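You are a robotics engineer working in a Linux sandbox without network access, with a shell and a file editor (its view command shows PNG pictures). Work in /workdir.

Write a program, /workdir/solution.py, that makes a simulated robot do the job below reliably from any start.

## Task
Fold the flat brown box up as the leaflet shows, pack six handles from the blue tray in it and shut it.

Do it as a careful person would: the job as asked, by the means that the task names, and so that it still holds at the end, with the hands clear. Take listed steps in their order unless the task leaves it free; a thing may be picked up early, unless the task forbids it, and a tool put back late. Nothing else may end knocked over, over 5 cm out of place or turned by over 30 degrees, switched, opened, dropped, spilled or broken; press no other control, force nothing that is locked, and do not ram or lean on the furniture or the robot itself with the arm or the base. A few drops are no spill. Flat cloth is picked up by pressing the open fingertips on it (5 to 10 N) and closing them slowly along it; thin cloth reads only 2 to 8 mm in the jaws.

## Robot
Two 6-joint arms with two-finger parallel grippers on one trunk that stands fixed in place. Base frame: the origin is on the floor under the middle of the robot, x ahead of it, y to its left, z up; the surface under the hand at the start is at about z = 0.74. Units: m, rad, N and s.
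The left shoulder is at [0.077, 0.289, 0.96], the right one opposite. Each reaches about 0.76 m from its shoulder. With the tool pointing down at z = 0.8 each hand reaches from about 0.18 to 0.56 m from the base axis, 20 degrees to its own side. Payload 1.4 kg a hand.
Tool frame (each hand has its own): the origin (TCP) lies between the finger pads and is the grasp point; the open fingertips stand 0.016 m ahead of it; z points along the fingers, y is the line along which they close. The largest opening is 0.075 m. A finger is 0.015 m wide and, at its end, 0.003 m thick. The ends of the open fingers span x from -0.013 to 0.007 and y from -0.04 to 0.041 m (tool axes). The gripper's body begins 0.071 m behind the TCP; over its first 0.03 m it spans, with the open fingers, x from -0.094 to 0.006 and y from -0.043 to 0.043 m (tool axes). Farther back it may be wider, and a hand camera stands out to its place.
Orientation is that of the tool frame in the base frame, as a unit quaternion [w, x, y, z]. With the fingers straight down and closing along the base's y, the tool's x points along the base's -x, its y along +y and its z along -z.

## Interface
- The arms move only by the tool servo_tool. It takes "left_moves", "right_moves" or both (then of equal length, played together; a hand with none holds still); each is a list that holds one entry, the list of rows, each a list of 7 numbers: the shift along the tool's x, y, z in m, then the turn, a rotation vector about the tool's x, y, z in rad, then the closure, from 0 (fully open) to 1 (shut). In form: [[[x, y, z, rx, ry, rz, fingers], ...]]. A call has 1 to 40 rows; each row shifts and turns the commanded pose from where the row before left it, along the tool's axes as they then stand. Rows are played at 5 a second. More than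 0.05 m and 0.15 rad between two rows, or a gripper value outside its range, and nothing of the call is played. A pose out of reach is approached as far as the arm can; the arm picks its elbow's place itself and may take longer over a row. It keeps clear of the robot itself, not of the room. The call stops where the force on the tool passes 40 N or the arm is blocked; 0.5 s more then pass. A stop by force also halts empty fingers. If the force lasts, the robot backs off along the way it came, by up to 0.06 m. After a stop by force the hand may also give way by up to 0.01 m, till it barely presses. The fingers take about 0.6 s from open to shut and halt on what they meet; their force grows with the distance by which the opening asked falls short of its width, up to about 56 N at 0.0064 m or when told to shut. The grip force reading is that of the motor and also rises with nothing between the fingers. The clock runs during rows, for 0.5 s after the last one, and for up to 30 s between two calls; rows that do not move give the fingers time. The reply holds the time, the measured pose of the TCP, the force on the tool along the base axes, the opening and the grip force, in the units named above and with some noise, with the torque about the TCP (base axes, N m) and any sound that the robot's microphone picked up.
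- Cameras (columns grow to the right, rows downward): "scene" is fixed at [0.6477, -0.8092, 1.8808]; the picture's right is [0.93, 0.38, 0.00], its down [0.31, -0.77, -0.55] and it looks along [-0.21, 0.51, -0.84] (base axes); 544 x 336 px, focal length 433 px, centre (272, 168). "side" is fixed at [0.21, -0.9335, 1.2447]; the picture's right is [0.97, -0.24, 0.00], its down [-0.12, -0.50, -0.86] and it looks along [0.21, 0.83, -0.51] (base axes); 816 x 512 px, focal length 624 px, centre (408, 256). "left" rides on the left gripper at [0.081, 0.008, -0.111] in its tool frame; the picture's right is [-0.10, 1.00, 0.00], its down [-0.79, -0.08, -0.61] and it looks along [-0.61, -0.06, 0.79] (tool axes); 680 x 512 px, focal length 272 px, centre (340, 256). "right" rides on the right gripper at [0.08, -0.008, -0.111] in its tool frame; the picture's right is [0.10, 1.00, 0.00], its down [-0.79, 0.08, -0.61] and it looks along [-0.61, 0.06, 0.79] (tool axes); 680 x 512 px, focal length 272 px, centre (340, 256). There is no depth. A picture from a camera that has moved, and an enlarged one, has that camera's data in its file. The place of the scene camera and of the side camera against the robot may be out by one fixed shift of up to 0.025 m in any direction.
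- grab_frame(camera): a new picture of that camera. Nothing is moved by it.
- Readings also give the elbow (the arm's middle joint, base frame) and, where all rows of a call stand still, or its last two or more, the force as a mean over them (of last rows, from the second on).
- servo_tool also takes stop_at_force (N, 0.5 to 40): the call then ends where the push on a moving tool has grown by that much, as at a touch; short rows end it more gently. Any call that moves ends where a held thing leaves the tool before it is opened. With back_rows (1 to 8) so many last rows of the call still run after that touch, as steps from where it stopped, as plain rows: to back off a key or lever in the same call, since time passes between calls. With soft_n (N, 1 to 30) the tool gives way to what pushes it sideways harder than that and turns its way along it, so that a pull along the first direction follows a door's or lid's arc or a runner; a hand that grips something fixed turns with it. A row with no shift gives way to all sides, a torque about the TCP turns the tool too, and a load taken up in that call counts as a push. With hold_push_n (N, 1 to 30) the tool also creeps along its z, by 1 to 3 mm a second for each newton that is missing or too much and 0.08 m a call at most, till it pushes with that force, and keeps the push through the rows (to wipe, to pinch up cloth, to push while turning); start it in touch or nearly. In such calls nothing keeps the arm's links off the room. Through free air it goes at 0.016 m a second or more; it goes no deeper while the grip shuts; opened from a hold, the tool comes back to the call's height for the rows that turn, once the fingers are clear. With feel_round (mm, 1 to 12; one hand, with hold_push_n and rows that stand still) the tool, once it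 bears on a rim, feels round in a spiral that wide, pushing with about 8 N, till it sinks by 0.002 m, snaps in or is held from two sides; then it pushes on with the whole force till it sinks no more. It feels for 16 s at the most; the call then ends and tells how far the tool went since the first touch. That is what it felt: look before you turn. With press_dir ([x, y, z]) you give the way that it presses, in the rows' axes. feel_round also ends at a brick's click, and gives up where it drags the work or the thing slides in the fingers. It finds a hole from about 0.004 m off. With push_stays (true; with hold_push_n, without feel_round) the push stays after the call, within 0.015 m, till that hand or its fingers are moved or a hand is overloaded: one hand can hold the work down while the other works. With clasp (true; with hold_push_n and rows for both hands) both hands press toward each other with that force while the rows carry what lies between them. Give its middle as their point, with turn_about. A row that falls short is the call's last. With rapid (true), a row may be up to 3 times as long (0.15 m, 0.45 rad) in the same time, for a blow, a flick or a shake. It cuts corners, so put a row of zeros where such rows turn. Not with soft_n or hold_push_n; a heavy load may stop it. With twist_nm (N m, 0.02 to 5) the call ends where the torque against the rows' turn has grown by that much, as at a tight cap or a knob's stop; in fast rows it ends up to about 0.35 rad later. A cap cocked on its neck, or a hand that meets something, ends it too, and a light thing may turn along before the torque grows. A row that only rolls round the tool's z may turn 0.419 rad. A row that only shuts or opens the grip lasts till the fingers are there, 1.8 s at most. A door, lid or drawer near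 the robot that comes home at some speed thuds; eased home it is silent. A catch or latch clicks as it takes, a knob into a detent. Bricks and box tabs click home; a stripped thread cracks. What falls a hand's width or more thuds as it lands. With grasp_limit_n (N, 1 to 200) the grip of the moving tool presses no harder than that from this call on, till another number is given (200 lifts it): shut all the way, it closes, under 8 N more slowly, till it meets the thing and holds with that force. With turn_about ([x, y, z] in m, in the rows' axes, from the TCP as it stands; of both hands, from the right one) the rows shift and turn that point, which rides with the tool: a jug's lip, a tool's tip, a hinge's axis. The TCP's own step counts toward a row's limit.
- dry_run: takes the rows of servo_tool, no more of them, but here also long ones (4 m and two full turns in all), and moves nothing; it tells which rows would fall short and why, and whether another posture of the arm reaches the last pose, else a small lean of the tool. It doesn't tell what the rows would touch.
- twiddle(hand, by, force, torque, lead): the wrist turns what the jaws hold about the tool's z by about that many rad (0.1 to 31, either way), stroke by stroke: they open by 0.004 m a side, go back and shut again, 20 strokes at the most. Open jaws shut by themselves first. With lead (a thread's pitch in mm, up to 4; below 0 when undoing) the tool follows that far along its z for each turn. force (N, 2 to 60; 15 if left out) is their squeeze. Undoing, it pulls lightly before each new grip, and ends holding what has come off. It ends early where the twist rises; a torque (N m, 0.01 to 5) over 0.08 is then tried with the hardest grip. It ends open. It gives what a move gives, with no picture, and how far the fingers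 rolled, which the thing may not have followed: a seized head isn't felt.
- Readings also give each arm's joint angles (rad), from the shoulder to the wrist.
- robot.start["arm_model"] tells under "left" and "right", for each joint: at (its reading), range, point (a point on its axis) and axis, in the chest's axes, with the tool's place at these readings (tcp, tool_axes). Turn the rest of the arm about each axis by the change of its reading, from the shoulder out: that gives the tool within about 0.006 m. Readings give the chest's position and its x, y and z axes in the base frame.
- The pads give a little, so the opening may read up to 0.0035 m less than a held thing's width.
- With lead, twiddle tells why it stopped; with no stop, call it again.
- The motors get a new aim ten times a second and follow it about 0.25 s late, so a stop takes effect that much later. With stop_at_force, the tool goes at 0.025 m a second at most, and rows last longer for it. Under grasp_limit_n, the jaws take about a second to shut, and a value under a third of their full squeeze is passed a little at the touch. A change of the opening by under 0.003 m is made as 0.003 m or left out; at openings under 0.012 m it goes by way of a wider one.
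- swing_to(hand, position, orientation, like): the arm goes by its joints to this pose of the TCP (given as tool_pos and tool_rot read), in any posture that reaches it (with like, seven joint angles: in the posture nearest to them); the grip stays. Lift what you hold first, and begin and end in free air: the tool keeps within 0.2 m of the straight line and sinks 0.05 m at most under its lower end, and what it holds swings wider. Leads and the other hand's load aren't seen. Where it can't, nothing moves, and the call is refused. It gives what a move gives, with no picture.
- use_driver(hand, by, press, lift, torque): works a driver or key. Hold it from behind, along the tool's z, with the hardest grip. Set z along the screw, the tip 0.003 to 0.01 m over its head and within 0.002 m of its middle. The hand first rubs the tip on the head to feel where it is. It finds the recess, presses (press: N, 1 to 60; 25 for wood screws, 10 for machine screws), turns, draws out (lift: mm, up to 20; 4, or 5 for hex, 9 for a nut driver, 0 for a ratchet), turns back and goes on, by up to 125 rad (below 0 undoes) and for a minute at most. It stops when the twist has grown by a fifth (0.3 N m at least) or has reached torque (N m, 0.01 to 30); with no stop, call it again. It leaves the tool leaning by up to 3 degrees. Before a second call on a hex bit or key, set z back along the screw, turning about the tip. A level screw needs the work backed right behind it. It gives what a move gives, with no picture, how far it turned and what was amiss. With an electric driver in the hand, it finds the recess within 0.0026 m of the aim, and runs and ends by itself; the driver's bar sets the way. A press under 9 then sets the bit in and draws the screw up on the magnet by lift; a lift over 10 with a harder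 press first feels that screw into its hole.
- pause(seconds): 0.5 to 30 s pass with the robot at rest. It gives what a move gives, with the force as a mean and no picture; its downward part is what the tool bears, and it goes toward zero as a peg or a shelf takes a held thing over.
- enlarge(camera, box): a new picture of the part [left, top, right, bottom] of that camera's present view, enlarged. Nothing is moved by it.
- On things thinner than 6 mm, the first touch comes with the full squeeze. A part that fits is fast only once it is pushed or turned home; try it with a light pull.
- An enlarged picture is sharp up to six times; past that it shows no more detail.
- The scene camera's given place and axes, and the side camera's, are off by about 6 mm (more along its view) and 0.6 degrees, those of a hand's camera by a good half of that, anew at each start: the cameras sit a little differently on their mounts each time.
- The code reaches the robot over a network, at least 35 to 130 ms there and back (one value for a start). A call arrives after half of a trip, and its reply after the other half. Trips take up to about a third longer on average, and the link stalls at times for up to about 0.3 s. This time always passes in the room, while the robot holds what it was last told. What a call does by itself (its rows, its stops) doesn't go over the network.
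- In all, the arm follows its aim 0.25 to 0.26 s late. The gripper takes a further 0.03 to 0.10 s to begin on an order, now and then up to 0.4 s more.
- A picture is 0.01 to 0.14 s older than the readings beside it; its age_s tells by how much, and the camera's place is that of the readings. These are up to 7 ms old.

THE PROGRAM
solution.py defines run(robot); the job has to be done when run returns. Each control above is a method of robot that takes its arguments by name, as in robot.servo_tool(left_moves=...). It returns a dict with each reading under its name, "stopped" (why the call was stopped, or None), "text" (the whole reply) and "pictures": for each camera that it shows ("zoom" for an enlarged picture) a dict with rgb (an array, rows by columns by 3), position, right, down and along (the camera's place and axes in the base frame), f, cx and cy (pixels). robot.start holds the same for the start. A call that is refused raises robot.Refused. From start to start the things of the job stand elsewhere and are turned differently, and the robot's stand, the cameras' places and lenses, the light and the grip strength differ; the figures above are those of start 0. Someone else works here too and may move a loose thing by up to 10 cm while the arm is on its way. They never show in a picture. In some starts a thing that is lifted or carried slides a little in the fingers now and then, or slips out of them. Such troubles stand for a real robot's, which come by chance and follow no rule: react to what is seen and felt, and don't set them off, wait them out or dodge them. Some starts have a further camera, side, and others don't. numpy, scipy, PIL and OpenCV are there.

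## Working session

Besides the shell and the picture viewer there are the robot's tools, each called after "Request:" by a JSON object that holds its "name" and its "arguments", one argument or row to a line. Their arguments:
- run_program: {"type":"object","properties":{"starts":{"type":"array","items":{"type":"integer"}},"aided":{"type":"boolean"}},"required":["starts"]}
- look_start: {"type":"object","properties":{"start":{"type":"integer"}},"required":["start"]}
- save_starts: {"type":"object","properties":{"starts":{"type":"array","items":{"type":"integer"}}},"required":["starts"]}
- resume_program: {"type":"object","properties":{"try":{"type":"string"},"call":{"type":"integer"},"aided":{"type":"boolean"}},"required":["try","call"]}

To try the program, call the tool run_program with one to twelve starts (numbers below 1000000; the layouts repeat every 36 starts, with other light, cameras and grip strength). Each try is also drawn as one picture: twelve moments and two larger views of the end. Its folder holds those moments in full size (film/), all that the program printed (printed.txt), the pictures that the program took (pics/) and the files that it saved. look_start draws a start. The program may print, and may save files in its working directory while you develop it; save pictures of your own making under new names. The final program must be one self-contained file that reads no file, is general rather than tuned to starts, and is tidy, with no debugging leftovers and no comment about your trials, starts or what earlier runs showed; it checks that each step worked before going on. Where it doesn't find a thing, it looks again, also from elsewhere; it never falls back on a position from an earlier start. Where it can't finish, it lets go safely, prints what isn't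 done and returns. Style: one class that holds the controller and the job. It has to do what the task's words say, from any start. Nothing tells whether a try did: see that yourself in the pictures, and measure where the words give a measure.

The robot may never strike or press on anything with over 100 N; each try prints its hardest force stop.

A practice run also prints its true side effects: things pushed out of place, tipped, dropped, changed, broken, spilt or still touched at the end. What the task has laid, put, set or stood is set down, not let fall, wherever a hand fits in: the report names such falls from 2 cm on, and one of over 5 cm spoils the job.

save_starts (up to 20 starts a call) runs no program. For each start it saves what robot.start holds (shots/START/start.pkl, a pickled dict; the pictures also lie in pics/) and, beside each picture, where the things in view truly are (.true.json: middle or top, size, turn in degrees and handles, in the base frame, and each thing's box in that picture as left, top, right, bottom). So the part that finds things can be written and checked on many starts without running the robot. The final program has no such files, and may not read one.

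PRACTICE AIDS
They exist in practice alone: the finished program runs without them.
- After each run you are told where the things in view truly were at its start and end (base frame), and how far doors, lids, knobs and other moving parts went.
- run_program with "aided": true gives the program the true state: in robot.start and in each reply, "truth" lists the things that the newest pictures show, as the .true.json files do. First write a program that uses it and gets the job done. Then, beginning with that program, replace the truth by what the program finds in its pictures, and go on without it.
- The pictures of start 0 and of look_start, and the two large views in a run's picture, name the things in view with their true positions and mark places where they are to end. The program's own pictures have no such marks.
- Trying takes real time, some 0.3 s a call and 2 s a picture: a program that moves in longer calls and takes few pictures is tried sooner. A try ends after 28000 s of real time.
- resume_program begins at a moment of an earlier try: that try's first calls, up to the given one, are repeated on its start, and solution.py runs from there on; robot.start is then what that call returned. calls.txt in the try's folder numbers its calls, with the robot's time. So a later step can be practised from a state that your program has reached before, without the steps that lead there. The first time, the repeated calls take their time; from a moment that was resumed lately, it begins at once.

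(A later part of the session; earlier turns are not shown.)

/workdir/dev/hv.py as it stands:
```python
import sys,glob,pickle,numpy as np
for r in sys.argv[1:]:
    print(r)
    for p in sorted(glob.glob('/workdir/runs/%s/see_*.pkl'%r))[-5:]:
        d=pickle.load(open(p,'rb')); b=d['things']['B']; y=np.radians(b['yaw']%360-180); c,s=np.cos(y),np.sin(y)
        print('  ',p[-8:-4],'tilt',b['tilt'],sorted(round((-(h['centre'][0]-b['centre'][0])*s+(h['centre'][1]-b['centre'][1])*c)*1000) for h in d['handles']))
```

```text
truly, at the start (base frame, m): flat brown box middle [0.354, -0.102, 0.741], turned -177.0 degrees; handle middle [0.352, 0.262, 0.757], turned -110.0 degrees; flat brown box inside top [0.354, -0.104, 0.743], turned -177.0 degrees; handle middle [0.507, 0.193, 0.757], turned -106.0 degrees; handle middle [0.478, 0.127, 0.757], turned -116.0 degrees; handle middle [0.4, 0.162, 0.757], turned -109.0 degrees; handle middle [0.323, 0.197, 0.757], turned -120.0 degrees; handle middle [0.43, 0.228, 0.757], turned -117.0 degrees; flat brown box right front ear middle [0.238, -0.006, 0.741], turned to -0.0 degrees (shut 90.0, open 0.0); flat brown box front wall middle [0.348, -0.002, 0.741], turned to -0.0 degrees (shut 90.0, open 0.0); flat brown box wall top middle [0.347, 0.026, 0.741], turned to -0.0 degrees (shut 90.0, open 0.0); flat brown box inner wall middle [0.345, 0.052, 0.741], turned to 0.0 degrees (shut 90.0, open 0.0); flat brown box right side middle [0.244, -0.109, 0.741], turned to 0.0 degrees (shut 90.0, open 0.0); flat brown box left front ear middle [0.459, 0.006, 0.741], turned to -0.0 degrees (shut 90.0, open 0.0); flat brown box right back ear middle [0.25, -0.209, 0.741], turned to 0.0 degrees (shut 90.0, open 0.0); flat brown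 box left side middle [0.465, -0.096, 0.741], turned to 0.0 degrees (shut 90.0, open 0.0)
truly, at the end (base frame, m): flat brown box middle [0.389, -0.188, 0.741], turned -176.0 degrees; handle middle [0.352, 0.262, 0.757], turned -110.0 degrees; flat brown box inside top [0.389, -0.19, 0.743], turned -176.0 degrees; handle middle [0.507, 0.193, 0.757], turned -106.0 degrees; handle middle [0.478, 0.127, 0.757], turned -116.0 degrees; handle middle [0.4, 0.162, 0.757], turned -109.0 degrees; handle middle [0.323, 0.197, 0.757], turned -120.0 degrees; handle middle [0.43, 0.228, 0.757], turned -117.0 degrees; flat brown box left side middle [0.498, -0.18, 0.748], turned to 15.8 degrees (shut 90.0, open 0.0); flat brown box front wall middle [0.381, -0.088, 0.742], turned to 0.1 degrees (shut 90.0, open 0.0); flat brown box back wall middle [0.397, -0.289, 0.742], turned to 0.0 degrees (shut 90.0, open 0.0); flat brown box left back ear middle [0.506, -0.279, 0.748], turned to 0.4 degrees (shut 90.0, open 0.0); flat brown box left front ear middle [0.49, -0.077, 0.748], turned to 0.1 degrees (shut 90.0, open 0.0); flat brown box right side middle [0.299, -0.195, 0.765], turned to 81.5 degrees (shut 90.0, open 0.0); flat brown box wall top middle [0.379, -0.06, 0.742], turned to -0.0 degrees (shut 90.0, open 0.0); flat brown box inner wall middle [0.377, -0.033, 0.742], turned to -0.0 degrees (shut 90.0, open 0.0)
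truly, parts that move: flat brown box right front ear turns from 90 (shut) to 0 (open) degrees: -0 at the start, -0.4 to -0 on the way, -0.4 at the end; flat brown box front wall turns from 90 (shut) to 0 (open) degrees: -0 at the start, -0 to 0.1 on the way, 0.1 at the end; flat brown box wall top turns from 90 (shut) to 0 (open) degrees: -0 at the start, -0 to -0 on the way, -0 at the end; flat brown box inner wall turns from 90 (shut) to 0 (open) degrees: 0 at the start, 0 to 0 on the way, -0 at the end; flat brown box right side turns from 90 (shut) to 0 (open) degrees: 0 at the start, 0 to 140 on the way, 81.5 at the end; flat brown box left front ear turns from 90 (shut) to 0 (open) degrees: -0 at the start, -0 to 0.1 on the way, 0.1 at the end; flat brown box right back ear turns from 90 (shut) to 0 (open) degrees: 0 at the start, -11.3 to 0.1 on the way, -0.4 at the end; flat brown box left side turns from 90 (shut) to 0 (open) degrees: 0 at the start, 0 to 15.8 on the way, 15.8 at the end

start 49: the program ran to its end; ended at 1664 s after 682 calls; force stops 0; side effects: none; picture: runs/115_start49/film.png
truly, at the start (base frame, m): flat brown box middle [0.506, -0.151, 0.741], turned 167.0 degrees; handle middle [0.57, 0.107, 0.757], turned -77.0 degrees; flat brown box inside top [0.506, -0.152, 0.743], turned 167.0 degrees; handle middle [0.476, 0.167, 0.757], turned -78.0 degrees; handle middle [0.486, 0.095, 0.757], turned -88.0 degrees; handle middle [0.56, 0.179, 0.757], turned -85.0 degrees; handle middle [0.655, 0.119, 0.757], turned -84.0 degrees; handle middle [0.644, 0.19, 0.757], turned -74.0 degrees; flat brown box right side middle [0.398, -0.126, 0.741], turned to 0.0 degrees (shut 90.0, open 0.0); flat brown box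 right front ear middle [0.421, -0.026, 0.741], turned to -0.0 degrees (shut 90.0, open 0.0); flat brown box right back ear middle [0.377, -0.224, 0.741], turned to 0.0 degrees (shut 90.0, open 0.0); flat brown box front wall middle [0.528, -0.052, 0.741], turned to -0.0 degrees (shut 90.0, open 0.0); flat brown box wall top middle [0.534, -0.025, 0.741], turned to -0.0 degrees (shut 90.0, open 0.0); flat brown box inner wall middle [0.54, 0.001, 0.741], turned to 0.0 degrees (shut 90.0, open 0.0); flat brown box right lid wing middle [0.365, -0.323, 0.741], turned to 0.0 degrees (shut 90.0, open 0.0); flat brown box back wall middle [0.484, -0.249, 0.741], turned to -0.0 degrees (shut 90.0, open 0.0)
truly, at the end (base frame, m): flat brown box middle [0.415, -0.119, 0.741], turned 155.0 degrees; handle middle [0.426, -0.169, 0.756], turned -117.0 degrees; flat brown box inside top [0.414, -0.12, 0.743], turned 155.0 degrees; handle middle [0.461, -0.101, 0.756], turned -113.0 degrees; handle middle [0.443, -0.135, 0.756], turned -116.0 degrees; handle middle [0.365, -0.138, 0.756], turned -114.0 degrees; handle middle [0.397, -0.069, 0.756], turned -114.0 degrees; handle middle [0.382, -0.105, 0.756], turned -113.0 degrees; flat brown box back wall middle [0.381, -0.189, 0.766], turned to 87.3 degrees (shut 90.0, open 0.0); flat brown box right back ear middle [0.329, -0.159, 0.766], turned to 89.5 degrees (shut 90.0, open 0.0); flat brown box left back ear middle [0.437, -0.211, 0.766], turned to 89.5 degrees (shut 90.0, open 0.0); flat brown box lid middle [0.412, -0.125, 0.791], turned to 91.7 degrees (shut 90.0, open 0.0); flat brown box right lid wing middle [0.338, -0.087, 0.772], turned to 87.9 degrees (shut 90.0, open 0.0); flat brown box right side middle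 [0.336, -0.081, 0.766], turned to 89.1 degrees (shut 90.0, open 0.0); flat brown box left lid wing middle [0.488, -0.158, 0.772], turned to 87.7 degrees (shut 90.0, open 0.0); flat brown box left side middle [0.493, -0.156, 0.766], turned to 89.1 degrees (shut 90.0, open 0.0)
truly, parts that move: flat brown box right side turns from 90 (shut) to 0 (open) degrees: 0 at the start, 0 to 124.4 on the way, 89.1 at the end; flat brown box right front ear turns from 90 (shut) to 0 (open) degrees: -0 at the start, -0.4 to 158 on the way, 89.6 at the end; flat brown box right back ear turns from 90 (shut) to 0 (open) degrees: 0 at the start, 0 to 156.6 on the way, 89.5 at the end; flat brown box front wall turns from 90 (shut) to 0 (open) degrees: -0 at the start, -0.1 to 91.3 on the way, 89.4 at the end; flat brown box wall top turns from 90 (shut) to 0 (open) degrees: -0 at the start, -0.2 to 98 on the way, 82.8 at the end; flat brown box inner wall turns from 90 (shut) to 0 (open) degrees: 0 at the start, 0 to 108.1 on the way, 96.3 at the end; flat brown box right lid wing turns from 90 (shut) to 0 (open) degrees: 0 at the start, 0 to 150.1 on the way, 87.9 at the end; flat brown box back wall turns from 90 (shut) to 0 (open) degrees: -0 at the start, -2.1 to 90.6 on the way, 87.3 at the end

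start 51: the program ran to its end; ended at 1691 s after 701 calls; force stops 0; side effects: none; picture: runs/115_start51/film.png
truly, at the start (base frame, m): flat brown box middle [0.403, -0.123, 0.741], turned -172.0 degrees; handle middle [0.451, 0.2, 0.757], turned -109.0 degrees; flat brown box inside top [0.403, -0.125, 0.743], turned -172.0 degrees; handle middle [0.533, 0.177, 0.757], turned -98.0 degrees; handle middle [0.432, 0.13, 0.757], turned -101.0 degrees; handle middle [0.514, 0.107, 0.757], turned -108.0 degrees; handle middle [0.35, 0.153, 0.757], turned -112.0 degrees; handle middle [0.37, 0.223, 0.757], turned -102.0 degrees; flat brown box right front ear middle [0.279, -0.038, 0.741], turned to -0.0 degrees (shut 90.0, open 0.0); flat brown box right side middle [0.293, -0.139, 0.741], turned to 0.0 degrees (shut 90.0, open 0.0); flat brown box front wall middle [0.388, -0.023, 0.741], turned to -0.0 degrees (shut 90.0, open 0.0); flat brown box wall top middle [0.384, 0.004, 0.741], turned to -0.0 degrees (shut 90.0, open 0.0); blue tray middle [0.442, 0.165, 0.746], turned -106.0 degrees; flat brown box inner wall middle [0.38, 0.03, 0.741], turned to 0.0 degrees (shut 90.0, open 0.0); flat brown box right back ear middle [0.308, -0.238, 0.741], turned to 0.0 degrees (shut 90.0, open 0.0); flat brown box back wall middle [0.417, -0.223, 0.741], turned to -0.0 degrees (shut 90.0, open 0.0)
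truly, at the end (base frame, m): flat brown box middle [0.407, -0.125, 0.741], turned 156.0 degrees; handle middle [0.418, -0.177, 0.756], turned -113.0 degrees; flat brown box inside top [0.407, -0.127, 0.743], turned 156.0 degrees; handle middle [0.448, -0.106, 0.756], turned -115.0 degrees; handle middle [0.434, -0.141, 0.756], turned -114.0 degrees; handle middle [0.353, -0.145, 0.756], turned -111.0 degrees; handle middle [0.387, -0.078, 0.756], turned -113.0 degrees; handle middle [0.369, -0.111, 0.756], turned -115.0 degrees; flat brown box back wall middle [0.375, -0.196, 0.766], turned to 87.1 degrees (shut 90.0, open 0.0); flat brown box right back ear middle [0.322, -0.167, 0.766], turned to 89.4 degrees (shut 90.0, open 0.0); flat brown box left back ear middle [0.431, -0.217, 0.766], turned to 89.4 degrees (shut 90.0, open 0.0); flat brown box lid middle [0.404, -0.132, 0.794], turned to 89.3 degrees (shut 90.0, open 0.0); blue tray middle [0.442, 0.165, 0.746], turned -106.0 degrees; flat brown box right lid wing middle [0.331, -0.094, 0.776], turned to 89.7 degrees (shut 90.0, open 0.0); flat brown box right side middle [0.328, -0.089, 0.766], turned to 88.8 degrees (shut 90.0, open 0.0); flat brown box left lid wing middle [0.481, -0.162, 0.776], turned to 87.7 degrees (shut 90.0, open 0.0)
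truly, parts that move: flat brown box right front ear turns from 90 (shut) to 0 (open) degrees: -0 at the start, -8.2 to 157 on the way, 89.6 at the end; flat brown box right side turns from 90 (shut) to 0 (open) degrees: 0 at the start, 0 to 140.2 on the way, 88.8 at the end; flat brown box front wall turns from 90 (shut) to 0 (open) degrees: -0 at the start, -4 to 91.3 on the way, 89.5 at the end; flat brown box wall top turns from 90 (shut) to 0 (open) degrees: -0 at the start, -0.2 to 98.7 on the way, 80.9 at the end; flat brown box inner wall turns from 90 (shut) to 0 (open) degrees: 0 at the start, 0 to 109.3 on the way, 98.2 at the end; flat brown box right back ear turns from 90 (shut) to 0 (open) degrees: 0 at the start, -8.5 to 157.1 on the way, 89.4 at the end; flat brown box back wall turns from 90 (shut) to 0 (open) degrees: -0 at the start, -1 to 90.6 on the way, 87.1 at the end; flat brown box right lid wing turns from 90 (shut) to 0 (open) degrees: 0 at the start, 0 to 154.3 on the way, 89.7 at the end

start 52: the program ran to its end; ended at 1624 s after 673 calls; force stops 0; side effects: none; picture: runs/115_start52/film.png
truly, at the start (base frame, m): flat brown box middle [0.447, -0.228, 0.741], turned 167.0 degrees; handle middle [0.549, 0.127, 0.757], turned -86.0 degrees; flat brown box inside top [0.447, -0.23, 0.743], turned 167.0 degrees; handle middle [0.459, 0.062, 0.757], turned -89.0 degrees; handle middle [0.543, 0.055, 0.757], turned -96.0 degrees; handle middle [0.379, 0.14, 0.757], turned -90.0 degrees; handle middle [0.374, 0.068, 0.757], turned -100.0 degrees; handle middle [0.464, 0.133, 0.757], turned -97.0 degrees; flat brown box right side middle [0.34, -0.204, 0.741], turned to 0.0 degrees (shut 90.0, open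 0.0); flat brown box right front ear middle [0.362, -0.104, 0.741], turned to -0.0 degrees (shut 90.0, open 0.0); blue tray middle [0.461, 0.097, 0.746], turned -94.0 degrees; flat brown box right back ear middle [0.318, -0.302, 0.741], turned to 0.0 degrees (shut 90.0, open 0.0); flat brown box front wall middle [0.47, -0.13, 0.741], turned to -0.0 degrees (shut 90.0, open 0.0); flat brown box wall top middle [0.476, -0.103, 0.741], turned to -0.0 degrees (shut 90.0, open 0.0); flat brown box inner wall middle [0.482, -0.077, 0.741], turned to 0.0 degrees (shut 90.0, open 0.0); flat brown box back wall middle [0.425, -0.327, 0.741], turned to -0.0 degrees (shut 90.0, open 0.0)
truly, at the end (base frame, m): flat brown box middle [0.412, -0.104, 0.741], turned 153.0 degrees; handle middle [0.422, -0.156, 0.756], turned -115.0 degrees; flat brown box inside top [0.412, -0.105, 0.743], turned 153.0 degrees; handle middle [0.456, -0.085, 0.756], turned -115.0 degrees; handle middle [0.438, -0.119, 0.756], turned -115.0 degrees; handle middle [0.357, -0.124, 0.756], turned -115.0 degrees; handle middle [0.392, -0.054, 0.756], turned -114.0 degrees; handle middle [0.375, -0.089, 0.756], turned -116.0 degrees; flat brown box back wall middle [0.377, -0.173, 0.766], turned to 87.2 degrees (shut 90.0, open 0.0); flat brown box right back ear middle [0.326, -0.143, 0.766], turned to 89.4 degrees (shut 90.0, open 0.0); flat brown box left back ear middle [0.433, -0.197, 0.766], turned to 89.4 degrees (shut 90.0, open 0.0); flat brown box lid middle [0.409, -0.111, 0.792], turned to 90.4 degrees (shut 90.0, open 0.0); flat brown box right lid wing middle [0.337, -0.07, 0.774], turned to 87.6 degrees (shut 90.0, open 0.0); flat brown box right side middle [0.335, -0.065, 0.766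], turned to 88.9 degrees (shut 90.0, open 0.0); flat brown box left lid wing middle [0.485, -0.144, 0.774], turned to 87.9 degrees (shut 90.0, open 0.0); blue tray middle [0.461, 0.097, 0.746], turned -94.0 degrees
truly, parts that move: flat brown box right side turns from 90 (shut) to 0 (open) degrees: 0 at the start, 0 to 139.2 on the way, 88.9 at the end; flat brown box right front ear turns from 90 (shut) to 0 (open) degrees: -0 at the start, -9.8 to 156.8 on the way, 89.6 at the end; flat brown box right back ear turns from 90 (shut) to 0 (open) degrees: 0 at the start, -9.8 to 156.8 on the way, 89.4 at the end; flat brown box front wall turns from 90 (shut) to 0 (open) degrees: -0 at the start, -5.4 to 91.4 on the way, 89.5 at the end; flat brown box wall top turns from 90 (shut) to 0 (open) degrees: -0 at the start, -0.2 to 98.4 on the way, 81.3 at the end; flat brown box inner wall turns from 90 (shut) to 0 (open) degrees: 0 at the start, 0 to 108.8 on the way, 97.8 at the end; flat brown box back wall turns from 90 (shut) to 0 (open) degrees: -0 at the start, -0.6 to 90.6 on the way, 87.2 at the end; flat brown box right lid wing turns from 90 (shut) to 0 (open) degrees: 0 at the start, 0 to 149.2 on the way, 87.6 at the end

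start 53: the program ran to its end; ended at 1734 s after 732 calls; force stops 0; side effects: none; picture: runs/115_start53/film.png
truly, at the start (base frame, m): flat brown box middle [0.473, -0.204, 0.741], turned -177.0 degrees; handle middle [0.492, 0.139, 0.757], turned -79.0 degrees; flat brown box inside top [0.474, -0.206, 0.743], turned -177.0 degrees; handle middle [0.585, 0.078, 0.757], turned -78.0 degrees; handle middle [0.67, 0.089, 0.757], turned -85.0 degrees; handle middle [0.501, 0.068, 0.757], turned -89.0 degrees; handle middle [0.576, 0.15, 0.757], turned -86.0 degrees; handle middle [0.661, 0.16, 0.757], turned -75.0 degrees; flat brown box right front ear middle [0.357, -0.109, 0.741], turned to -0.0 degrees (shut 90.0, open 0.0); flat brown box right side middle [0.363, -0.211, 0.741], turned to 0.0 degrees (shut 90.0, open 0.0); flat brown box front wall middle [0.468, -0.104, 0.741], turned to -0.0 degrees (shut 90.0, open 0.0); flat brown box wall top middle [0.466, -0.077, 0.741], turned to -0.0 degrees (shut 90.0, open 0.0); flat brown box inner wall middle [0.464, -0.05, 0.741], turned to 0.0 degrees (shut 90.0, open 0.0); flat brown box right back ear middle [0.369, -0.311, 0.741], turned to 0.0 degrees (shut 90.0, open 0.0); flat brown box back wall middle [0.479, -0.305, 0.741], turned to -0.0 degrees (shut 90.0, open 0.0); flat brown box left front ear middle [0.578, -0.096, 0.741], turned to -0.0 degrees (shut 90.0, open 0.0)
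truly, at the end (base frame, m): flat brown box middle [0.41, -0.115, 0.741], turned 156.0 degrees; handle middle [0.421, -0.165, 0.756], turned -113.0 degrees; flat brown box inside top [0.409, -0.117, 0.743], turned 156.0 degrees; handle middle [0.457, -0.097, 0.756], turned -113.0 degrees; handle middle [0.441, -0.131, 0.756], turned -113.0 degrees; handle middle [0.355, -0.136, 0.756], turned -112.0 degrees; handle middle [0.392, -0.069, 0.756], turned -116.0 degrees; handle middle [0.379, -0.109, 0.756], turned -115.0 degrees; flat brown box right back ear middle [0.326, -0.158, 0.766], turned to 89.4 degrees (shut 90.0, open 0.0); flat brown box back wall middle [0.379, -0.186, 0.766], turned to 87.2 degrees (shut 90.0, open 0.0); flat brown box left back ear middle [0.435, -0.206, 0.766], turned to 89.4 degrees (shut 90.0, open 0.0); flat brown box lid middle [0.407, -0.122, 0.792], turned to 90.7 degrees (shut 90.0, open 0.0); flat brown box right lid wing middle [0.333, -0.085, 0.774], turned to 87.6 degrees (shut 90.0, open 0.0); flat brown box right side middle [0.33, -0.08, 0.766], turned to 89.0 degrees (shut 90.0, open 0.0); flat brown box left lid wing middle [0.484, -0.151, 0.774], turned to 87.6 degrees (shut 90.0, open 0.0); flat brown box left side middle [0.49, -0.15, 0.766], turned to 89.0 degrees (shut 90.0, open 0.0)
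truly, parts that move: flat brown box right front ear turns from 90 (shut) to 0 (open) degrees: -0 at the start, -8.2 to 156 on the way, 89.6 at the end; flat brown box right side turns from 90 (shut) to 0 (open) degrees: 0 at the start, 0 to 140.2 on the way, 89 at the end; flat brown box front wall turns from 90 (shut) to 0 (open) degrees: -0 at the start, -2.7 to 91.4 on the way, 89.4 at the end; flat brown box wall top turns from 90 (shut) to 0 (open) degrees: -0 at the start, -0.2 to 98.7 on the way, 82.1 at the end; flat brown box inner wall turns from 90 (shut) to 0 (open) degrees: 0 at the start, 0 to 107 on the way, 96.9 at the end; flat brown box right back ear turns from 90 (shut) to 0 (open) degrees: 0 at the start, -8.5 to 156.5 on the way, 89.4 at the end; flat brown box back wall turns from 90 (shut) to 0 (open) degrees: -0 at the start, -1.8 to 90.6 on the way, 87.2 at the end; flat brown box left front ear turns from 90 (shut) to 0 (open) degrees: -0 at the start, -8.1 to 156.1 on the way, 89.6 at the end

start 54: the program ran to its end; ended at 1609 s after 680 calls; force stops 0; side effects: none; picture: runs/115_start54/film.png
truly, at the start (base frame, m): flat brown box middle [0.377, -0.24, 0.741], turned -177.0 degrees; handle middle [0.483, 0.074, 0.757], turned -87.0 degrees; flat brown box inside top [0.377, -0.241, 0.743], turned -177.0 degrees; handle middle [0.399, 0.067, 0.757], turned -80.0 degrees; handle middle [0.393, 0.139, 0.757], turned -88.0 degrees; handle middle [0.308, 0.132, 0.757], turned -81.0 degrees; handle middle [0.477, 0.146, 0.757], turned -77.0 degrees; handle middle [0.314, 0.06, 0.757], turned -91.0 degrees; flat brown box right front ear middle [0.262, -0.143, 0.741], turned to -0.0 degrees (shut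 90.0, open 0.0); flat brown box wall top middle [0.371, -0.112, 0.741], turned to -0.0 degrees (shut 90.0, open 0.0); flat brown box front wall middle [0.372, -0.139, 0.741], turned to -0.0 degrees (shut 90.0, open 0.0); flat brown box inner wall middle [0.37, -0.085, 0.741], turned to 0.0 degrees (shut 90.0, open 0.0); blue tray middle [0.396, 0.103, 0.746], turned -85.0 degrees; flat brown box right side middle [0.267, -0.245, 0.741], turned to 0.0 degrees (shut 90.0, open 0.0); flat brown box left front ear middle [0.483, -0.132, 0.741], turned to -0.0 degrees (shut 90.0, open 0.0); flat brown box left side middle [0.488, -0.234, 0.741], turned to 0.0 degrees (shut 90.0, open 0.0)
truly, at the end (base frame, m): flat brown box middle [0.414, -0.103, 0.741], turned 155.0 degrees; handle middle [0.426, -0.154, 0.756], turned -116.0 degrees; flat brown box inside top [0.414, -0.104, 0.743], turned 155.0 degrees; handle middle [0.46, -0.085, 0.756], turned -114.0 degrees; handle middle [0.442, -0.118, 0.756], turned -113.0 degrees; handle middle [0.361, -0.124, 0.756], turned -114.0 degrees; handle middle [0.393, -0.056, 0.756], turned -113.0 degrees; handle middle [0.372, -0.087, 0.756], turned -113.0 degrees; flat brown box back wall middle [0.382, -0.174, 0.766], turned to 87.2 degrees (shut 90.0, open 0.0); flat brown box right back ear middle [0.329, -0.145, 0.766], turned to 89.5 degrees (shut 90.0, open 0.0); flat brown box left back ear middle [0.438, -0.195, 0.766], turned to 89.4 degrees (shut 90.0, open 0.0); blue tray middle [0.396, 0.103, 0.746], turned -85.0 degrees; flat brown box lid middle [0.411, -0.109, 0.791], turned to 91.2 degrees (shut 90.0, open 0.0); flat brown box right lid wing middle [0.338, -0.072, 0.773], turned to 87.6 degrees (shut 90.0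, open 0.0); flat brown box right side middle [0.335, -0.067, 0.766], turned to 89.0 degrees (shut 90.0, open 0.0); flat brown box left lid wing middle [0.488, -0.141, 0.773], turned to 88.1 degrees (shut 90.0, open 0.0)
truly, parts that move: flat brown box right front ear turns from 90 (shut) to 0 (open) degrees: -0 at the start, -8.5 to 157 on the way, 89.6 at the end; flat brown box wall top turns from 90 (shut) to 0 (open) degrees: -0 at the start, -0.2 to 98.7 on the way, 80.8 at the end; flat brown box front wall turns from 90 (shut) to 0 (open) degrees: -0 at the start, -0.2 to 91.4 on the way, 89.5 at the end; flat brown box inner wall turns from 90 (shut) to 0 (open) degrees: 0 at the start, 0 to 107.2 on the way, 98.2 at the end; flat brown box right side turns from 90 (shut) to 0 (open) degrees: 0 at the start, 0 to 140.3 on the way, 89 at the end; flat brown box left front ear turns from 90 (shut) to 0 (open) degrees: -0 at the start, -8.7 to 156.7 on the way, 89.6 at the end; flat brown box left side turns from 90 (shut) to 0 (open) degrees: 0 at the start, 0 to 140.4 on the way, 89.3 at the end; flat brown box right back ear turns from 90 (shut) to 0 (open) degrees: 0 at the start, -8.8 to 157.2 on the way, 89.5 at the end
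```

```bash
cd /workdir; for s in 38 47; do echo "=== $s"; ls -la --time-style=full-iso runs/115_start$s | grep -v -E "ck_|see_|map_" ; tail -5 runs/115_start$s/calls.txt | cut -c1-200; cat runs/115_start$s/printed.txt | tail -20; tail -12 runs/115_start$s/log.txt | cut -c1-200; ls -lat --time-style=full-iso runs/115_start$s | head -8; done; for s in 39 40 46 38 41 43 47 49 51 52 53 54; do echo $s $(grep "^-- ck" runs/115_start$s/log.txt | tail -1) $(stat -c %y runs/115_start$s/log.txt | cut -c12-19) $(stat -c %y $(ls -tr runs/115_start$s/see_* | head -1) | cut -c12-19); done
```

```text
=== 38
total 20532
drwxr-xr-x   4 agent agent    4096 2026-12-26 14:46:58.603356926 +0000 .
drwxr-xr-x 184 agent agent    4096 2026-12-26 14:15:26.839356926 +0000 ..
-rw-r--r--   1 agent agent    5038 1970-01-01 00:00:00.000000000 +0000 calls.txt
drwxr-xr-x   2 agent agent    4096 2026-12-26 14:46:49.883356926 +0000 film
-rw-r--r--   1 agent agent 1627572 1970-01-01 00:00:00.000000000 +0000 film.png
-rw-r--r--   1 agent agent    3673 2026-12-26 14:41:11.019356926 +0000 log.txt
drwxr-xr-x   2 agent agent    4096 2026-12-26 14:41:07.871356926 +0000 pics
-rw-r--r--   1 agent agent       0 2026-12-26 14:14:45.616484017 +0000 printed.txt
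-rw-r--r--   1 agent agent  112756 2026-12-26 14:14:45.007000692 +0000 solution.py
223 598.6 s servo_tool
224 598.7 s grab_frame
225 601.4 s servo_tool
226 601.5 s grab_frame
227 604.2 s servo_tool
pinch   r #191 far front ear [51 77 26|52 79 26] F 2 -0 1 gap 2.0 g 52 
over    r #193 far front ear [72 38 19|71 39 19] F -0 -1 11 gap 2.0 g 52 
off     r #199 far front ear [44 56 69|43 81 69] F -0 -0 -0 gap 25.0 g 0 box 400 -198 3 t0 ffe=92
-- ck 199 real 1187
   choose right (((108.5, -111), 1, 12), 0, 157) room 0.43 free 2 apart 63 share 1.00
   choose left ((0, 160), (0, 12), 180) room 0.51 free 16 apart 63 share 1.00
pinned  l #206 [2 161 -0] F 1 -1 11  
pinch   r #210 far back ear [90 -111 23|88 -111 24] F 2 -1 -0 gap 2.3 g 52 
over    r #212 far back ear [69 -36 22|71 -35 22] F -1 1 11 gap 2.3 g 52 
off     r #218 far back ear [44 -83 72|45 -58 72] F -1 0 0 gap 25.4 g 0 box 400 -198 3 t0 fbe=92
-- ck 218 real 1379
   survey  0.325
total 20532
drwxr-xr-x   4 agent agent    4096 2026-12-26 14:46:58.603356926 +0000 .
drwxr-xr-x   2 agent agent    4096 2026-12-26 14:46:49.883356926 +0000 film
-rw-r--r--   1 agent agent    3673 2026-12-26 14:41:11.019356926 +0000 log.txt
-rw-r--r--   1 agent agent    3749 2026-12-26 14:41:10.998963324 +0000 map_227.png
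drwxr-xr-x   2 agent agent    4096 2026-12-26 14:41:07.871356926 +0000 pics
-rw-r--r--   1 agent agent  124261 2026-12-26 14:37:45.507356926 +0000 ck_218.pkl
-rw-r--r--   1 agent agent  483441 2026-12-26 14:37:45.451356926 +0000 see_0218.pkl
=== 47
total 10152
drwxr-xr-x   4 agent agent    4096 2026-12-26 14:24:41.107356926 +0000 .
drwxr-xr-x 184 agent agent    4096 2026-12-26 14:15:26.839356926 +0000 ..
-rw-r--r--   1 agent agent    2043 1970-01-01 00:00:00.000000000 +0000 calls.txt
drwxr-xr-x   2 agent agent    4096 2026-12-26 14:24:38.399356926 +0000 film
-rw-r--r--   1 agent agent 1711731 1970-01-01 00:00:00.000000000 +0000 film.png
-rw-r--r--   1 agent agent    1326 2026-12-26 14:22:56.812055067 +0000 log.txt
drwxr-xr-x   2 agent agent    4096 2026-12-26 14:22:54.747515528 +0000 pics
-rw-r--r--   1 agent agent       0 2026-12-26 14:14:10.907254308 +0000 printed.txt
-rw-r--r--   1 agent agent  112756 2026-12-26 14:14:10.246970333 +0000 solution.py
92 223.3 s servo_tool
93 224.5 s servo_tool
94 226.7 s servo_tool
95 228.2 s servo_tool
96 228.3 s grab_frame
-- ck 56 real 159
   survey  0.23
   arrange  [ 354. -106.    4.] [ 390. -190.    4.]
   choose right ('near side', 0, 1, 0) room 0.68 free 16
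hold    r #69 [-88 -2 21|-90 -2 21] F -0 0 -0 gap 2.0 g 56 
off     r #78 carried [ 387. -193.    4.] [-68 1 74|-98 1 74] F -0 0 -0 gap 30.0 g 0 box 391 -187 4 t0 
   choose right (0, 1, 0) room 0.39 free 47
off     r #87 nipped [15 1 47|88 1 62] F 2 0 -0 gap 74.5 g 0 box 391 -187 4 t0 fs=8
-- ck 87 real 369
   choose right (0, 1, 0) room 0.39 free 47
off     r #96 nipped [17 -2 49|90 -2 65] F 2 -0 -2 gap 74.9 g 0 box 389 -188 4 t0 fs=16
-- ck 96 real 525
total 10152
drwxr-xr-x   4 agent agent    4096 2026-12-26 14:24:41.107356926 +0000 .
drwxr-xr-x   2 agent agent    4096 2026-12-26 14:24:38.399356926 +0000 film
-rw-r--r--   1 agent agent  124724 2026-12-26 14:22:56.812055067 +0000 ck_96.pkl
-rw-r--r--   1 agent agent    1326 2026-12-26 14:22:56.812055067 +0000 log.txt
-rw-r--r--   1 agent agent  443014 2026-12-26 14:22:56.800602272 +0000 see_0096.pkl
drwxr-xr-x   2 agent agent    4096 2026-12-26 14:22:54.747515528 +0000 pics
-rw-r--r--   1 agent agent  451272 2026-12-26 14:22:36.340388183 +0000 see_0089.pkl
39 -- ck 856 real 4111 15:24:03 14:15:48
40 -- ck 672 real 3699 15:16:42 14:15:05
46 -- ck 668 real 3704 15:16:32 14:14:45
38 -- ck 218 real 1379 14:41:11 14:14:56
41 -- ck 719 real 3825 15:18:48 14:14:57
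43 -- ck 991 real 4557 15:31:40 14:15:39
47 -- ck 96 real 525 14:22:56 14:14:18
49 -- ck 679 real 3661 15:16:26 14:15:37
51 -- ck 698 real 3686 15:17:12 14:15:44
52 -- ck 670 real 3893 15:19:23 14:14:23
53 -- ck 729 real 3930 15:19:53 14:14:19
54 -- ck 677 real 3651 15:15:21 14:14:30
```

```bash
cd /workdir; free -m; nproc; cat /sys/fs/cgroup/memory.max /sys/fs/cgroup/memory.peak /sys/fs/cgroup/memory.events /sys/fs/cgroup/cpu.max 2>&1; cat /sys/fs/cgroup/memory/memory.{limit_in_bytes,max_usage_in_bytes,failcnt,oom_control} 2>&1; dmesg 2>/dev/null | tail -8; df -h /workdir /tmp | cat; du -sh runs; ps aux --sort=-rss | head -8 | cut -c1-160
```

```text
               total        used        free      shared  buff/cache   available
Mem:            3984         380        3118          13         726        3604
Swap:              0           0           0
2
cat: /sys/fs/cgroup/memory.max: No such file or directory
cat: /sys/fs/cgroup/memory.peak: No such file or directory
cat: /sys/fs/cgroup/memory.events: No such file or directory
cat: /sys/fs/cgroup/cpu.max: No such file or directory
9223372036854771712
4023074816
0
oom_kill_disable 0
under_oom 0
oom_kill 0
Filesystem      Size  Used Avail Use% Mounted on
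/dev/vda        252G  8.9G   73G  11% /
/dev/vda        252G  8.9G   73G  11% /
7.2G	runs
USER       PID %CPU %MEM    VSZ   RSS TTY      STAT START   TIME COMMAND
root         1  0.4  0.3  65892 13480 ?        S<Ll Dec25   4:59 /process_api --firecracker-init --addr 0.0.0.0:2024 --max-ws-buffer-size 32768 --block-local-co
agent    18993  0.0  0.1   7112  4212 ?        R    15:34   0:00 ps aux --sort=-rss
agent      440  0.0  0.0   6360  3864 ?        Ss   Dec25   0:04 bash /dev/fd/3
agent    18981  0.0  0.0   6360  3664 ?        S    15:34   0:00 bash /dev/fd/3
agent    18994  0.0  0.0   7696  3388 ?        S    15:34   0:00 head -8
agent    18995  0.0  0.0   7696  3376 ?        S    15:34   0:00 cut -c1-160
```

```bash
cd /workdir; for s in 39 40 46 41 43 49 51 52 53 54; do echo "=== $s"; grep -E "lost|NOTE|tight|UNF|END|arrange|Trace" runs/115_start$s/log.txt | cut -c1-150; grep -c nipped runs/115_start$s/log.txt; done
```

```text
=== 39
   lost  the box has moved
   arrange  [ 435. -293.    8.] [ 410. -260.    4.]
   arrange  [ 417. -263.    4.] [ 390. -270.    8.]
   arrange  [ 390. -269.    9.] [ 380. -200.  -18.]
   NOTE 331 heard: click, click
   arrange  [ 383. -218.  -18.] [ 400. -170.  -26.]
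   lost  the box has moved
   arrange  [ 406. -157.  -13.] [ 380. -160.  -26.]
   arrange  [ 377. -166.  -30.] [ 440. -170.  -12.]
   arrange  [ 442. -163.  -11.] [ 380. -160.  -26.]
END box 380 -157 -24 t0 
2
=== 40
   arrange  [372. -64. -16.] [ 390. -190.    4.]
   arrange  [ 386. -193.    2.] [ 410. -110.  -26.]
   NOTE 318 heard: click, click
END box 410 -115 -26 t0 
3
=== 46
   arrange  [ 407. -233.   -7.] [ 370. -240.    4.]
   arrange  [ 369. -240.    2.] [ 380. -180.  -26.]
   NOTE 299 stopped in row 3 (left hand): the held thing left the tool; the commanded pose is now the measured one
   NOTE 304 heard: click, click
   arrange  [ 382. -194.  -26.] [ 410. -150.  -26.]
END box 418 -146 -23 t0 
3
=== 41
   arrange  [ 428. -171.    1.] [ 390. -190.    4.]
   arrange  [ 387. -194.    3.] [ 410. -110.  -26.]
   NOTE 297 stopped in row 3 (left hand): the held thing left the tool; the commanded pose is now the measured one
   NOTE 303 heard: click, click
   NOTE 523 stopped in row 5 (left hand): the held thing left the tool; the commanded pose is now the measured one
   lost  the box has moved
   arrange  [ 377. -204.  -30.] [ 410. -110.  -26.]
END box 414 -109 -26 t0 
3
=== 43
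   arrange  [ 401. -170.   14.] [ 390. -190.    4.]
   arrange  [ 392. -196.    2.] [ 410. -130.  -26.]
   NOTE 306 heard: click, click
   arrange  [ 409. -143.  -26.] [ 410. -110.  -26.]
   arrange  [ 418. -106.  -21.] [ 410. -110.  -26.]
   lost  the lid does not stay down
   arrange  [423. -90. -24.] [ 410. -110.  -26.]
   lost  the lid does not stay down
   arrange  [421. -90. -23.] [ 410. -110.  -26.]
   lost  the lid does not stay down
   arrange  [420. -91. -24.] [ 410. -110.  -26.]
   lost  the lid does not stay down
END box 420 -92 -24 t0 rim=84 inner=95 back=48
UNFINISHED the lid is not shut
3
=== 49
   arrange  [ 521. -151.   -3.] [ 390. -190.    4.]
   arrange  [ 394. -195.    2.] [ 420. -190.    2.]
   arrange  [ 414. -189.    0.] [ 410. -110.  -26.]
   NOTE 333 heard: click, click
   tight  right 1
END box 415 -119 -25 t0 
3
=== 51
   arrange  [ 402. -122.   10.] [ 390. -190.    4.]
   arrange  [ 400. -193.    8.] [ 390. -190.    4.]
   arrange  [ 391. -190.    5.] [ 410. -110.  -26.]
   NOTE 350 stopped in row 3 (left hand): the held thing left the tool; the commanded pose is now the measured one
   NOTE 355 heard: click, click
   tight  right 1
   NOTE 467 right hand out of reach, approached as far as the arm can: row 1 (row 1: the arm would meet the robot's body; short by 0.003 m and 0.0 rad
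   NOTE 468 right hand out of reach, approached as far as the arm can: row 1 (row 1: the arm would meet the robot's body; short by 0.003 m and 0.0 rad
   NOTE 469 right hand out of reach, approached as far as the arm can: row 1 (row 1: the arm would meet the robot's body; short by 0.006 m and 0.0 rad
   NOTE 470 right hand out of reach, approached as far as the arm can: row 1 (row 1: the arm would meet the robot's body; short by 0.006 m and 0.0 rad
END box 407 -125 -24 t0 
3
=== 52
   arrange  [ 449. -225.   -9.] [ 390. -190.    4.]
   arrange  [ 395. -197.    6.] [ 410. -130.  -26.]
   NOTE 328 heard: click, click
   arrange  [ 411. -140.  -26.] [ 410. -110.  -26.]
END box 412 -104 -27 t0 
3
=== 53
   arrange  [ 471. -207.    5.] [ 390. -190.    4.]
   arrange  [ 398. -196.    8.] [ 400. -190.    4.]
   arrange  [ 399. -188.    4.] [ 420. -190.    4.]
   arrange  [ 417. -186.    3.] [ 410. -110.  -26.]
   NOTE 372 heard: click, click
   NOTE 531 stopped in row 3 (left hand): the held thing left the tool; the commanded pose is now the measured one
END box 410 -115 -24 t0 
3
=== 54
   arrange  [ 375. -235.    3.] [ 380. -170.    2.]
   arrange  [ 378. -175.    2.] [ 370. -190.    2.]
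   arrange  [ 372. -188.    2.] [ 410. -130.  -26.]
   NOTE 326 heard: click, click
   arrange  [ 408. -146.  -26.] [ 410. -110.  -26.]
END box 414 -103 -25 t0 
2
```

```bash
cd /workdir; awk '{ if (match($0, /#[0-9]+/)) c=substr($0,RSTART+1,RLENGTH-1)+0; if (c>=640) print }' runs/115_start43/log.txt | grep -v "^-- ck" | cut -c1-170 | head -90; python3 dev/hv.py 115_start43
```

```text
st      l #641 66 98 3 [-3 59 88] F -0 4 2  
st      l #643 66 106 4 [-4 59 82] F -1 4 0  
st      l #645 66 106 4 [-4 60 83] F -1 3 0  
st      l #647 69 105 4 [-3 61 81] F -1 3 1  
st      l #649 72 104 5 [-1 63 78] F -2 3 1  
st      l #651 76 103 5 [-1 66 72] F -1 3 1  
st      l #653 79 102 5 [-1 68 65] F -1 3 1  
st      l #655 80 101 6 [-1 68 61] F -1 4 2  
st      r #659 [1 -79 42|1 -21 63] F -1 -2 8 gap 61.0 g 0 
st      r #660 [1 -77 46|1 -22 63] F -2 -3 11 gap 58.3 g 2 
st      r #661 [1 -74 48|1 -18 63] F -1 -4 13 gap 57.8 g 0 
st      r #662 [1 -74 48|1 -18 63] F -1 -5 13 gap 57.8 g 0 
st      r #663 [1 -78 54|1 -23 69] F 1 -0 1 gap 57.8 g 0 
   seen #670 l sh 0.78 good 207 moved 3 6 1 err 0 -1 -0.7 flap 80(59) | back 52 lid 41 flap 80
off     r #670 [-43 -297 199|-72 -227 200] F 0 -0 1 gap 74.9 g 0 box 417 -104 -20 t0 rim=82 inner=97 back=50 lid=45 flap=59 fbe=90 nbe=90
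   choose right (0, -1, 12) room 0.26 free 71 apart 153 share 1.00
   choose left (0, 1, 0) room 0.22 free 35 apart 153 share 1.00
pinned  l #676 [-2 71 43] F 1 3 12  
   seen #694 l sh 0.87 good 241 moved -1 -2 0 err 2 -2 -0.7 | back 10 lid 29 flap 55
off     l #694 [-91 154 205|-27 192 205] F -1 0 0 gap 74.9 g 0 box 416 -104 -20 t0 back=9 lid=30 flap=53
   survey  0.235
   arrange  [ 418. -106.  -21.] [ 410. -110.  -26.]
   choose right ('far side', 0, -1, 0) room 0.26 free 13
hold    r #710 [88 -1 21|86 -1 21] F -1 -1 3 gap 2.2 g 54 
off     r #719 carried [ 413. -107.  -26.] [93 -9 63|63 -9 63] F 0 -0 -0 gap 30.0 g 0 box 413 -107 -25 t0 fs=91
   choose right (0, -1, 0) room 0.46 free 17 apart 60 share 1.00
   choose left (0, 1, -12) room 0.44 free 31 apart 60 share 1.00
pinned  l #727 [-1 70 47] F 2 2 13  
st      r #736 [-0 -75 47] F -1 -8 10  
st      r #746 [-1 -84 52|1 -35 89] F 0 -10 13 gap 61.7 g 0 
st      l #747 [-5 76 56] F 0 0 -2  
   seen #749 l sh 0.85 good 153 moved 10 15 2 err 2 -1 0.4 fw 89(76) | lid 44
st      r #749 90 44 -15 [-5 -93 51|-3 -43 89] F -2 -4 10 gap 61.9 g 2 
   lost  the lid does not stay down
   seen #758 l sh 0.85 good 230 moved -1 3 -1 err 1 -1 -0.3 | back 47 lid 43 flap 56
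   choose right (0, -1, 12) room 0.24 free 63 apart 164 share 1.00
   choose left (0, 1, -22) room 0.76 free 36 apart 164 share 1.00
pinned  l #763 [-1 70 48] F 1 3 12  
   seen #782 l sh 0.90 good 248 moved -0 -1 -0 err 1 -1 -0.1 fw 87(76) | back 7 lid 30 flap 52
off     l #782 [-92 153 204|-27 191 204] F -1 -0 -0 gap 74.9 g 0 box 422 -89 -24 t0 back=7 flap=51 fs=89 nbe=92 fw=76
   survey  0.235
   arrange  [423. -90. -24.] [ 410. -110.  -26.]
   choose right ('near side', 0, 1, 0) room 0.60 free 13
hold    r #797 [-85 -1 20|-87 -1 20] F 0 1 0 gap 2.2 g 54 
off     r #806 carried [ 411. -107.  -25.] [-73 -8 72|-103 -7 72] F -1 -1 -0 gap 30.0 g 0 box 412 -106 -25 t0 
   choose right (0, -1, 0) room 0.43 free 16 apart 62 share 1.00
   choose left (0, 1, -12) room 0.48 free 31 apart 62 share 1.00
pinned  l #813 [-2 71 47] F 1 1 12  
st      r #822 [-0 -75 47] F -2 -7 8  
st      r #832 [1 -82 52|2 -32 89] F 1 -10 14 gap 61.9 g 0 
st      l #833 [-7 77 54] F 1 0 -1  
   seen #835 l sh 0.87 good 154 moved 10 16 3 err 2 0 0.7 fw 85(74) | lid 45
st      r #835 89 45 -14 [-5 -92 51|-3 -42 89] F -1 -3 9 gap 62.2 g 2 
   lost  the lid does not stay down
   seen #844 l sh 0.84 good 227 moved -0 2 -1 err 1 -1 -0.4 | back 47 lid 43 flap 54
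   choose right (0, -1, 12) room 0.24 free 63 apart 162 share 1.00
   choose left (0, 1, 0) room 0.11 free 35 apart 162 share 1.00
pinned  l #850 [-1 70 45] F -5 1 12  
   seen #868 l sh 0.91 good 252 moved -0 -1 0 err 1 -2 -0.4 fw 82(74) | back 7 lid 30 flap 51
off     l #868 [-92 153 204|-27 191 204] F -1 -0 -1 gap 74.9 g 0 box 420 -88 -23 t0 fw=74
   survey  0.235
   arrange  [421. -90. -23.] [ 410. -110.  -26.]
   choose right ('near side', 0, 1, 0) room 0.61 free 13
hold    r #883 [-85 0 21|-88 0 21] F -1 1 -1 gap 2.2 g 54 
off     r #891 carried [ 411. -109.  -26.] [-72 -3 72|-102 -3 72] F -0 1 -0 gap 30.0 g 0 box 412 -108 -26 t0 
   choose right (0, -1, 0) room 0.43 free 16 apart 60 share 1.00
   choose left (0, 1, -12) room 0.46 free 31 apart 60 share 1.00
pinned  l #899 [-2 70 47] F 2 1 12  
st      r #908 [0 -75 47] F -2 -9 8  
st      r #918 [-0 -82 52|1 -32 89] F 0 -9 12 gap 61.9 g 1 
st      l #919 [-6 77 58] F 5 0 -1  
   seen #921 l sh 0.88 good 159 moved 10 15 3 err 2 -1 0.2 fw 80(73) | lid 45
st      r #921 88 45 -14 [-6 -92 52|-4 -42 90] F -0 -4 9 gap 62.2 g 2 
   lost  the lid does not stay down
   seen #930 l sh 0.89 good 241 moved -1 3 -1 err 1 -0 -0.1 | back 41 lid 44 flap 51
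   survey  0.235
   arrange  [420. -91. -24.] [ 410. -110.  -26.]
   choose right ('near side', -20, 1, 8) room 0.36 free -1
hold    r #945 [-85 20 21|-87 20 21] F 0 1 1 gap 2.2 g 54 
off     r #953 carried [ 411. -111.  -26.] [-71 15 73|-101 15 73] F 1 5 -1 gap 30.0 g 0 box 411 -110 -25 t0 back=41 lid=44
   choose right (0, -1, 0) room 0.50 free 30 apart 62 share 1.00
   choose left (0, 1, -12) room 0.45 free 31 apart 62 share 1.00
pinned  l #960 [-1 70 47] F -0 2 12  
st      r #969 [-0 -75 46] F 0 -8 8  
st      r #979 [0 -83 52|2 -33 89] F 0 -10 13 gap 61.9 g 0 
st      l #980 [-3 75 57] F -1 0 -1  
   seen #982 l sh 0.89 good 156 moved 10 15 3 err 2 -1 -0.1 | lid 45
st      r #982 88 45 -13 [-6 -91 51|-3 -42 89] F -2 -4 10 gap 62.2 g 2 
   lost  the lid does not stay down
   seen #991 l sh 0.89 good 240 moved -0 3 -1 err 0 -1 0.2 | back 47 lid 45 flap 52
115_start43
   0942 tilt 0 [-43, -42, -6, -4, 34, 36]
   0953 tilt 0 [-43, -41, -6, -3, 34, 36]
   0956 tilt 0 [-43, -41, -6, -3, 34, 36]
   0982 tilt 0 [-44, -43, -7, -4, 33, 35]
   0991 tilt 0 [-43, -42, -6, -4, 34, 36]
```

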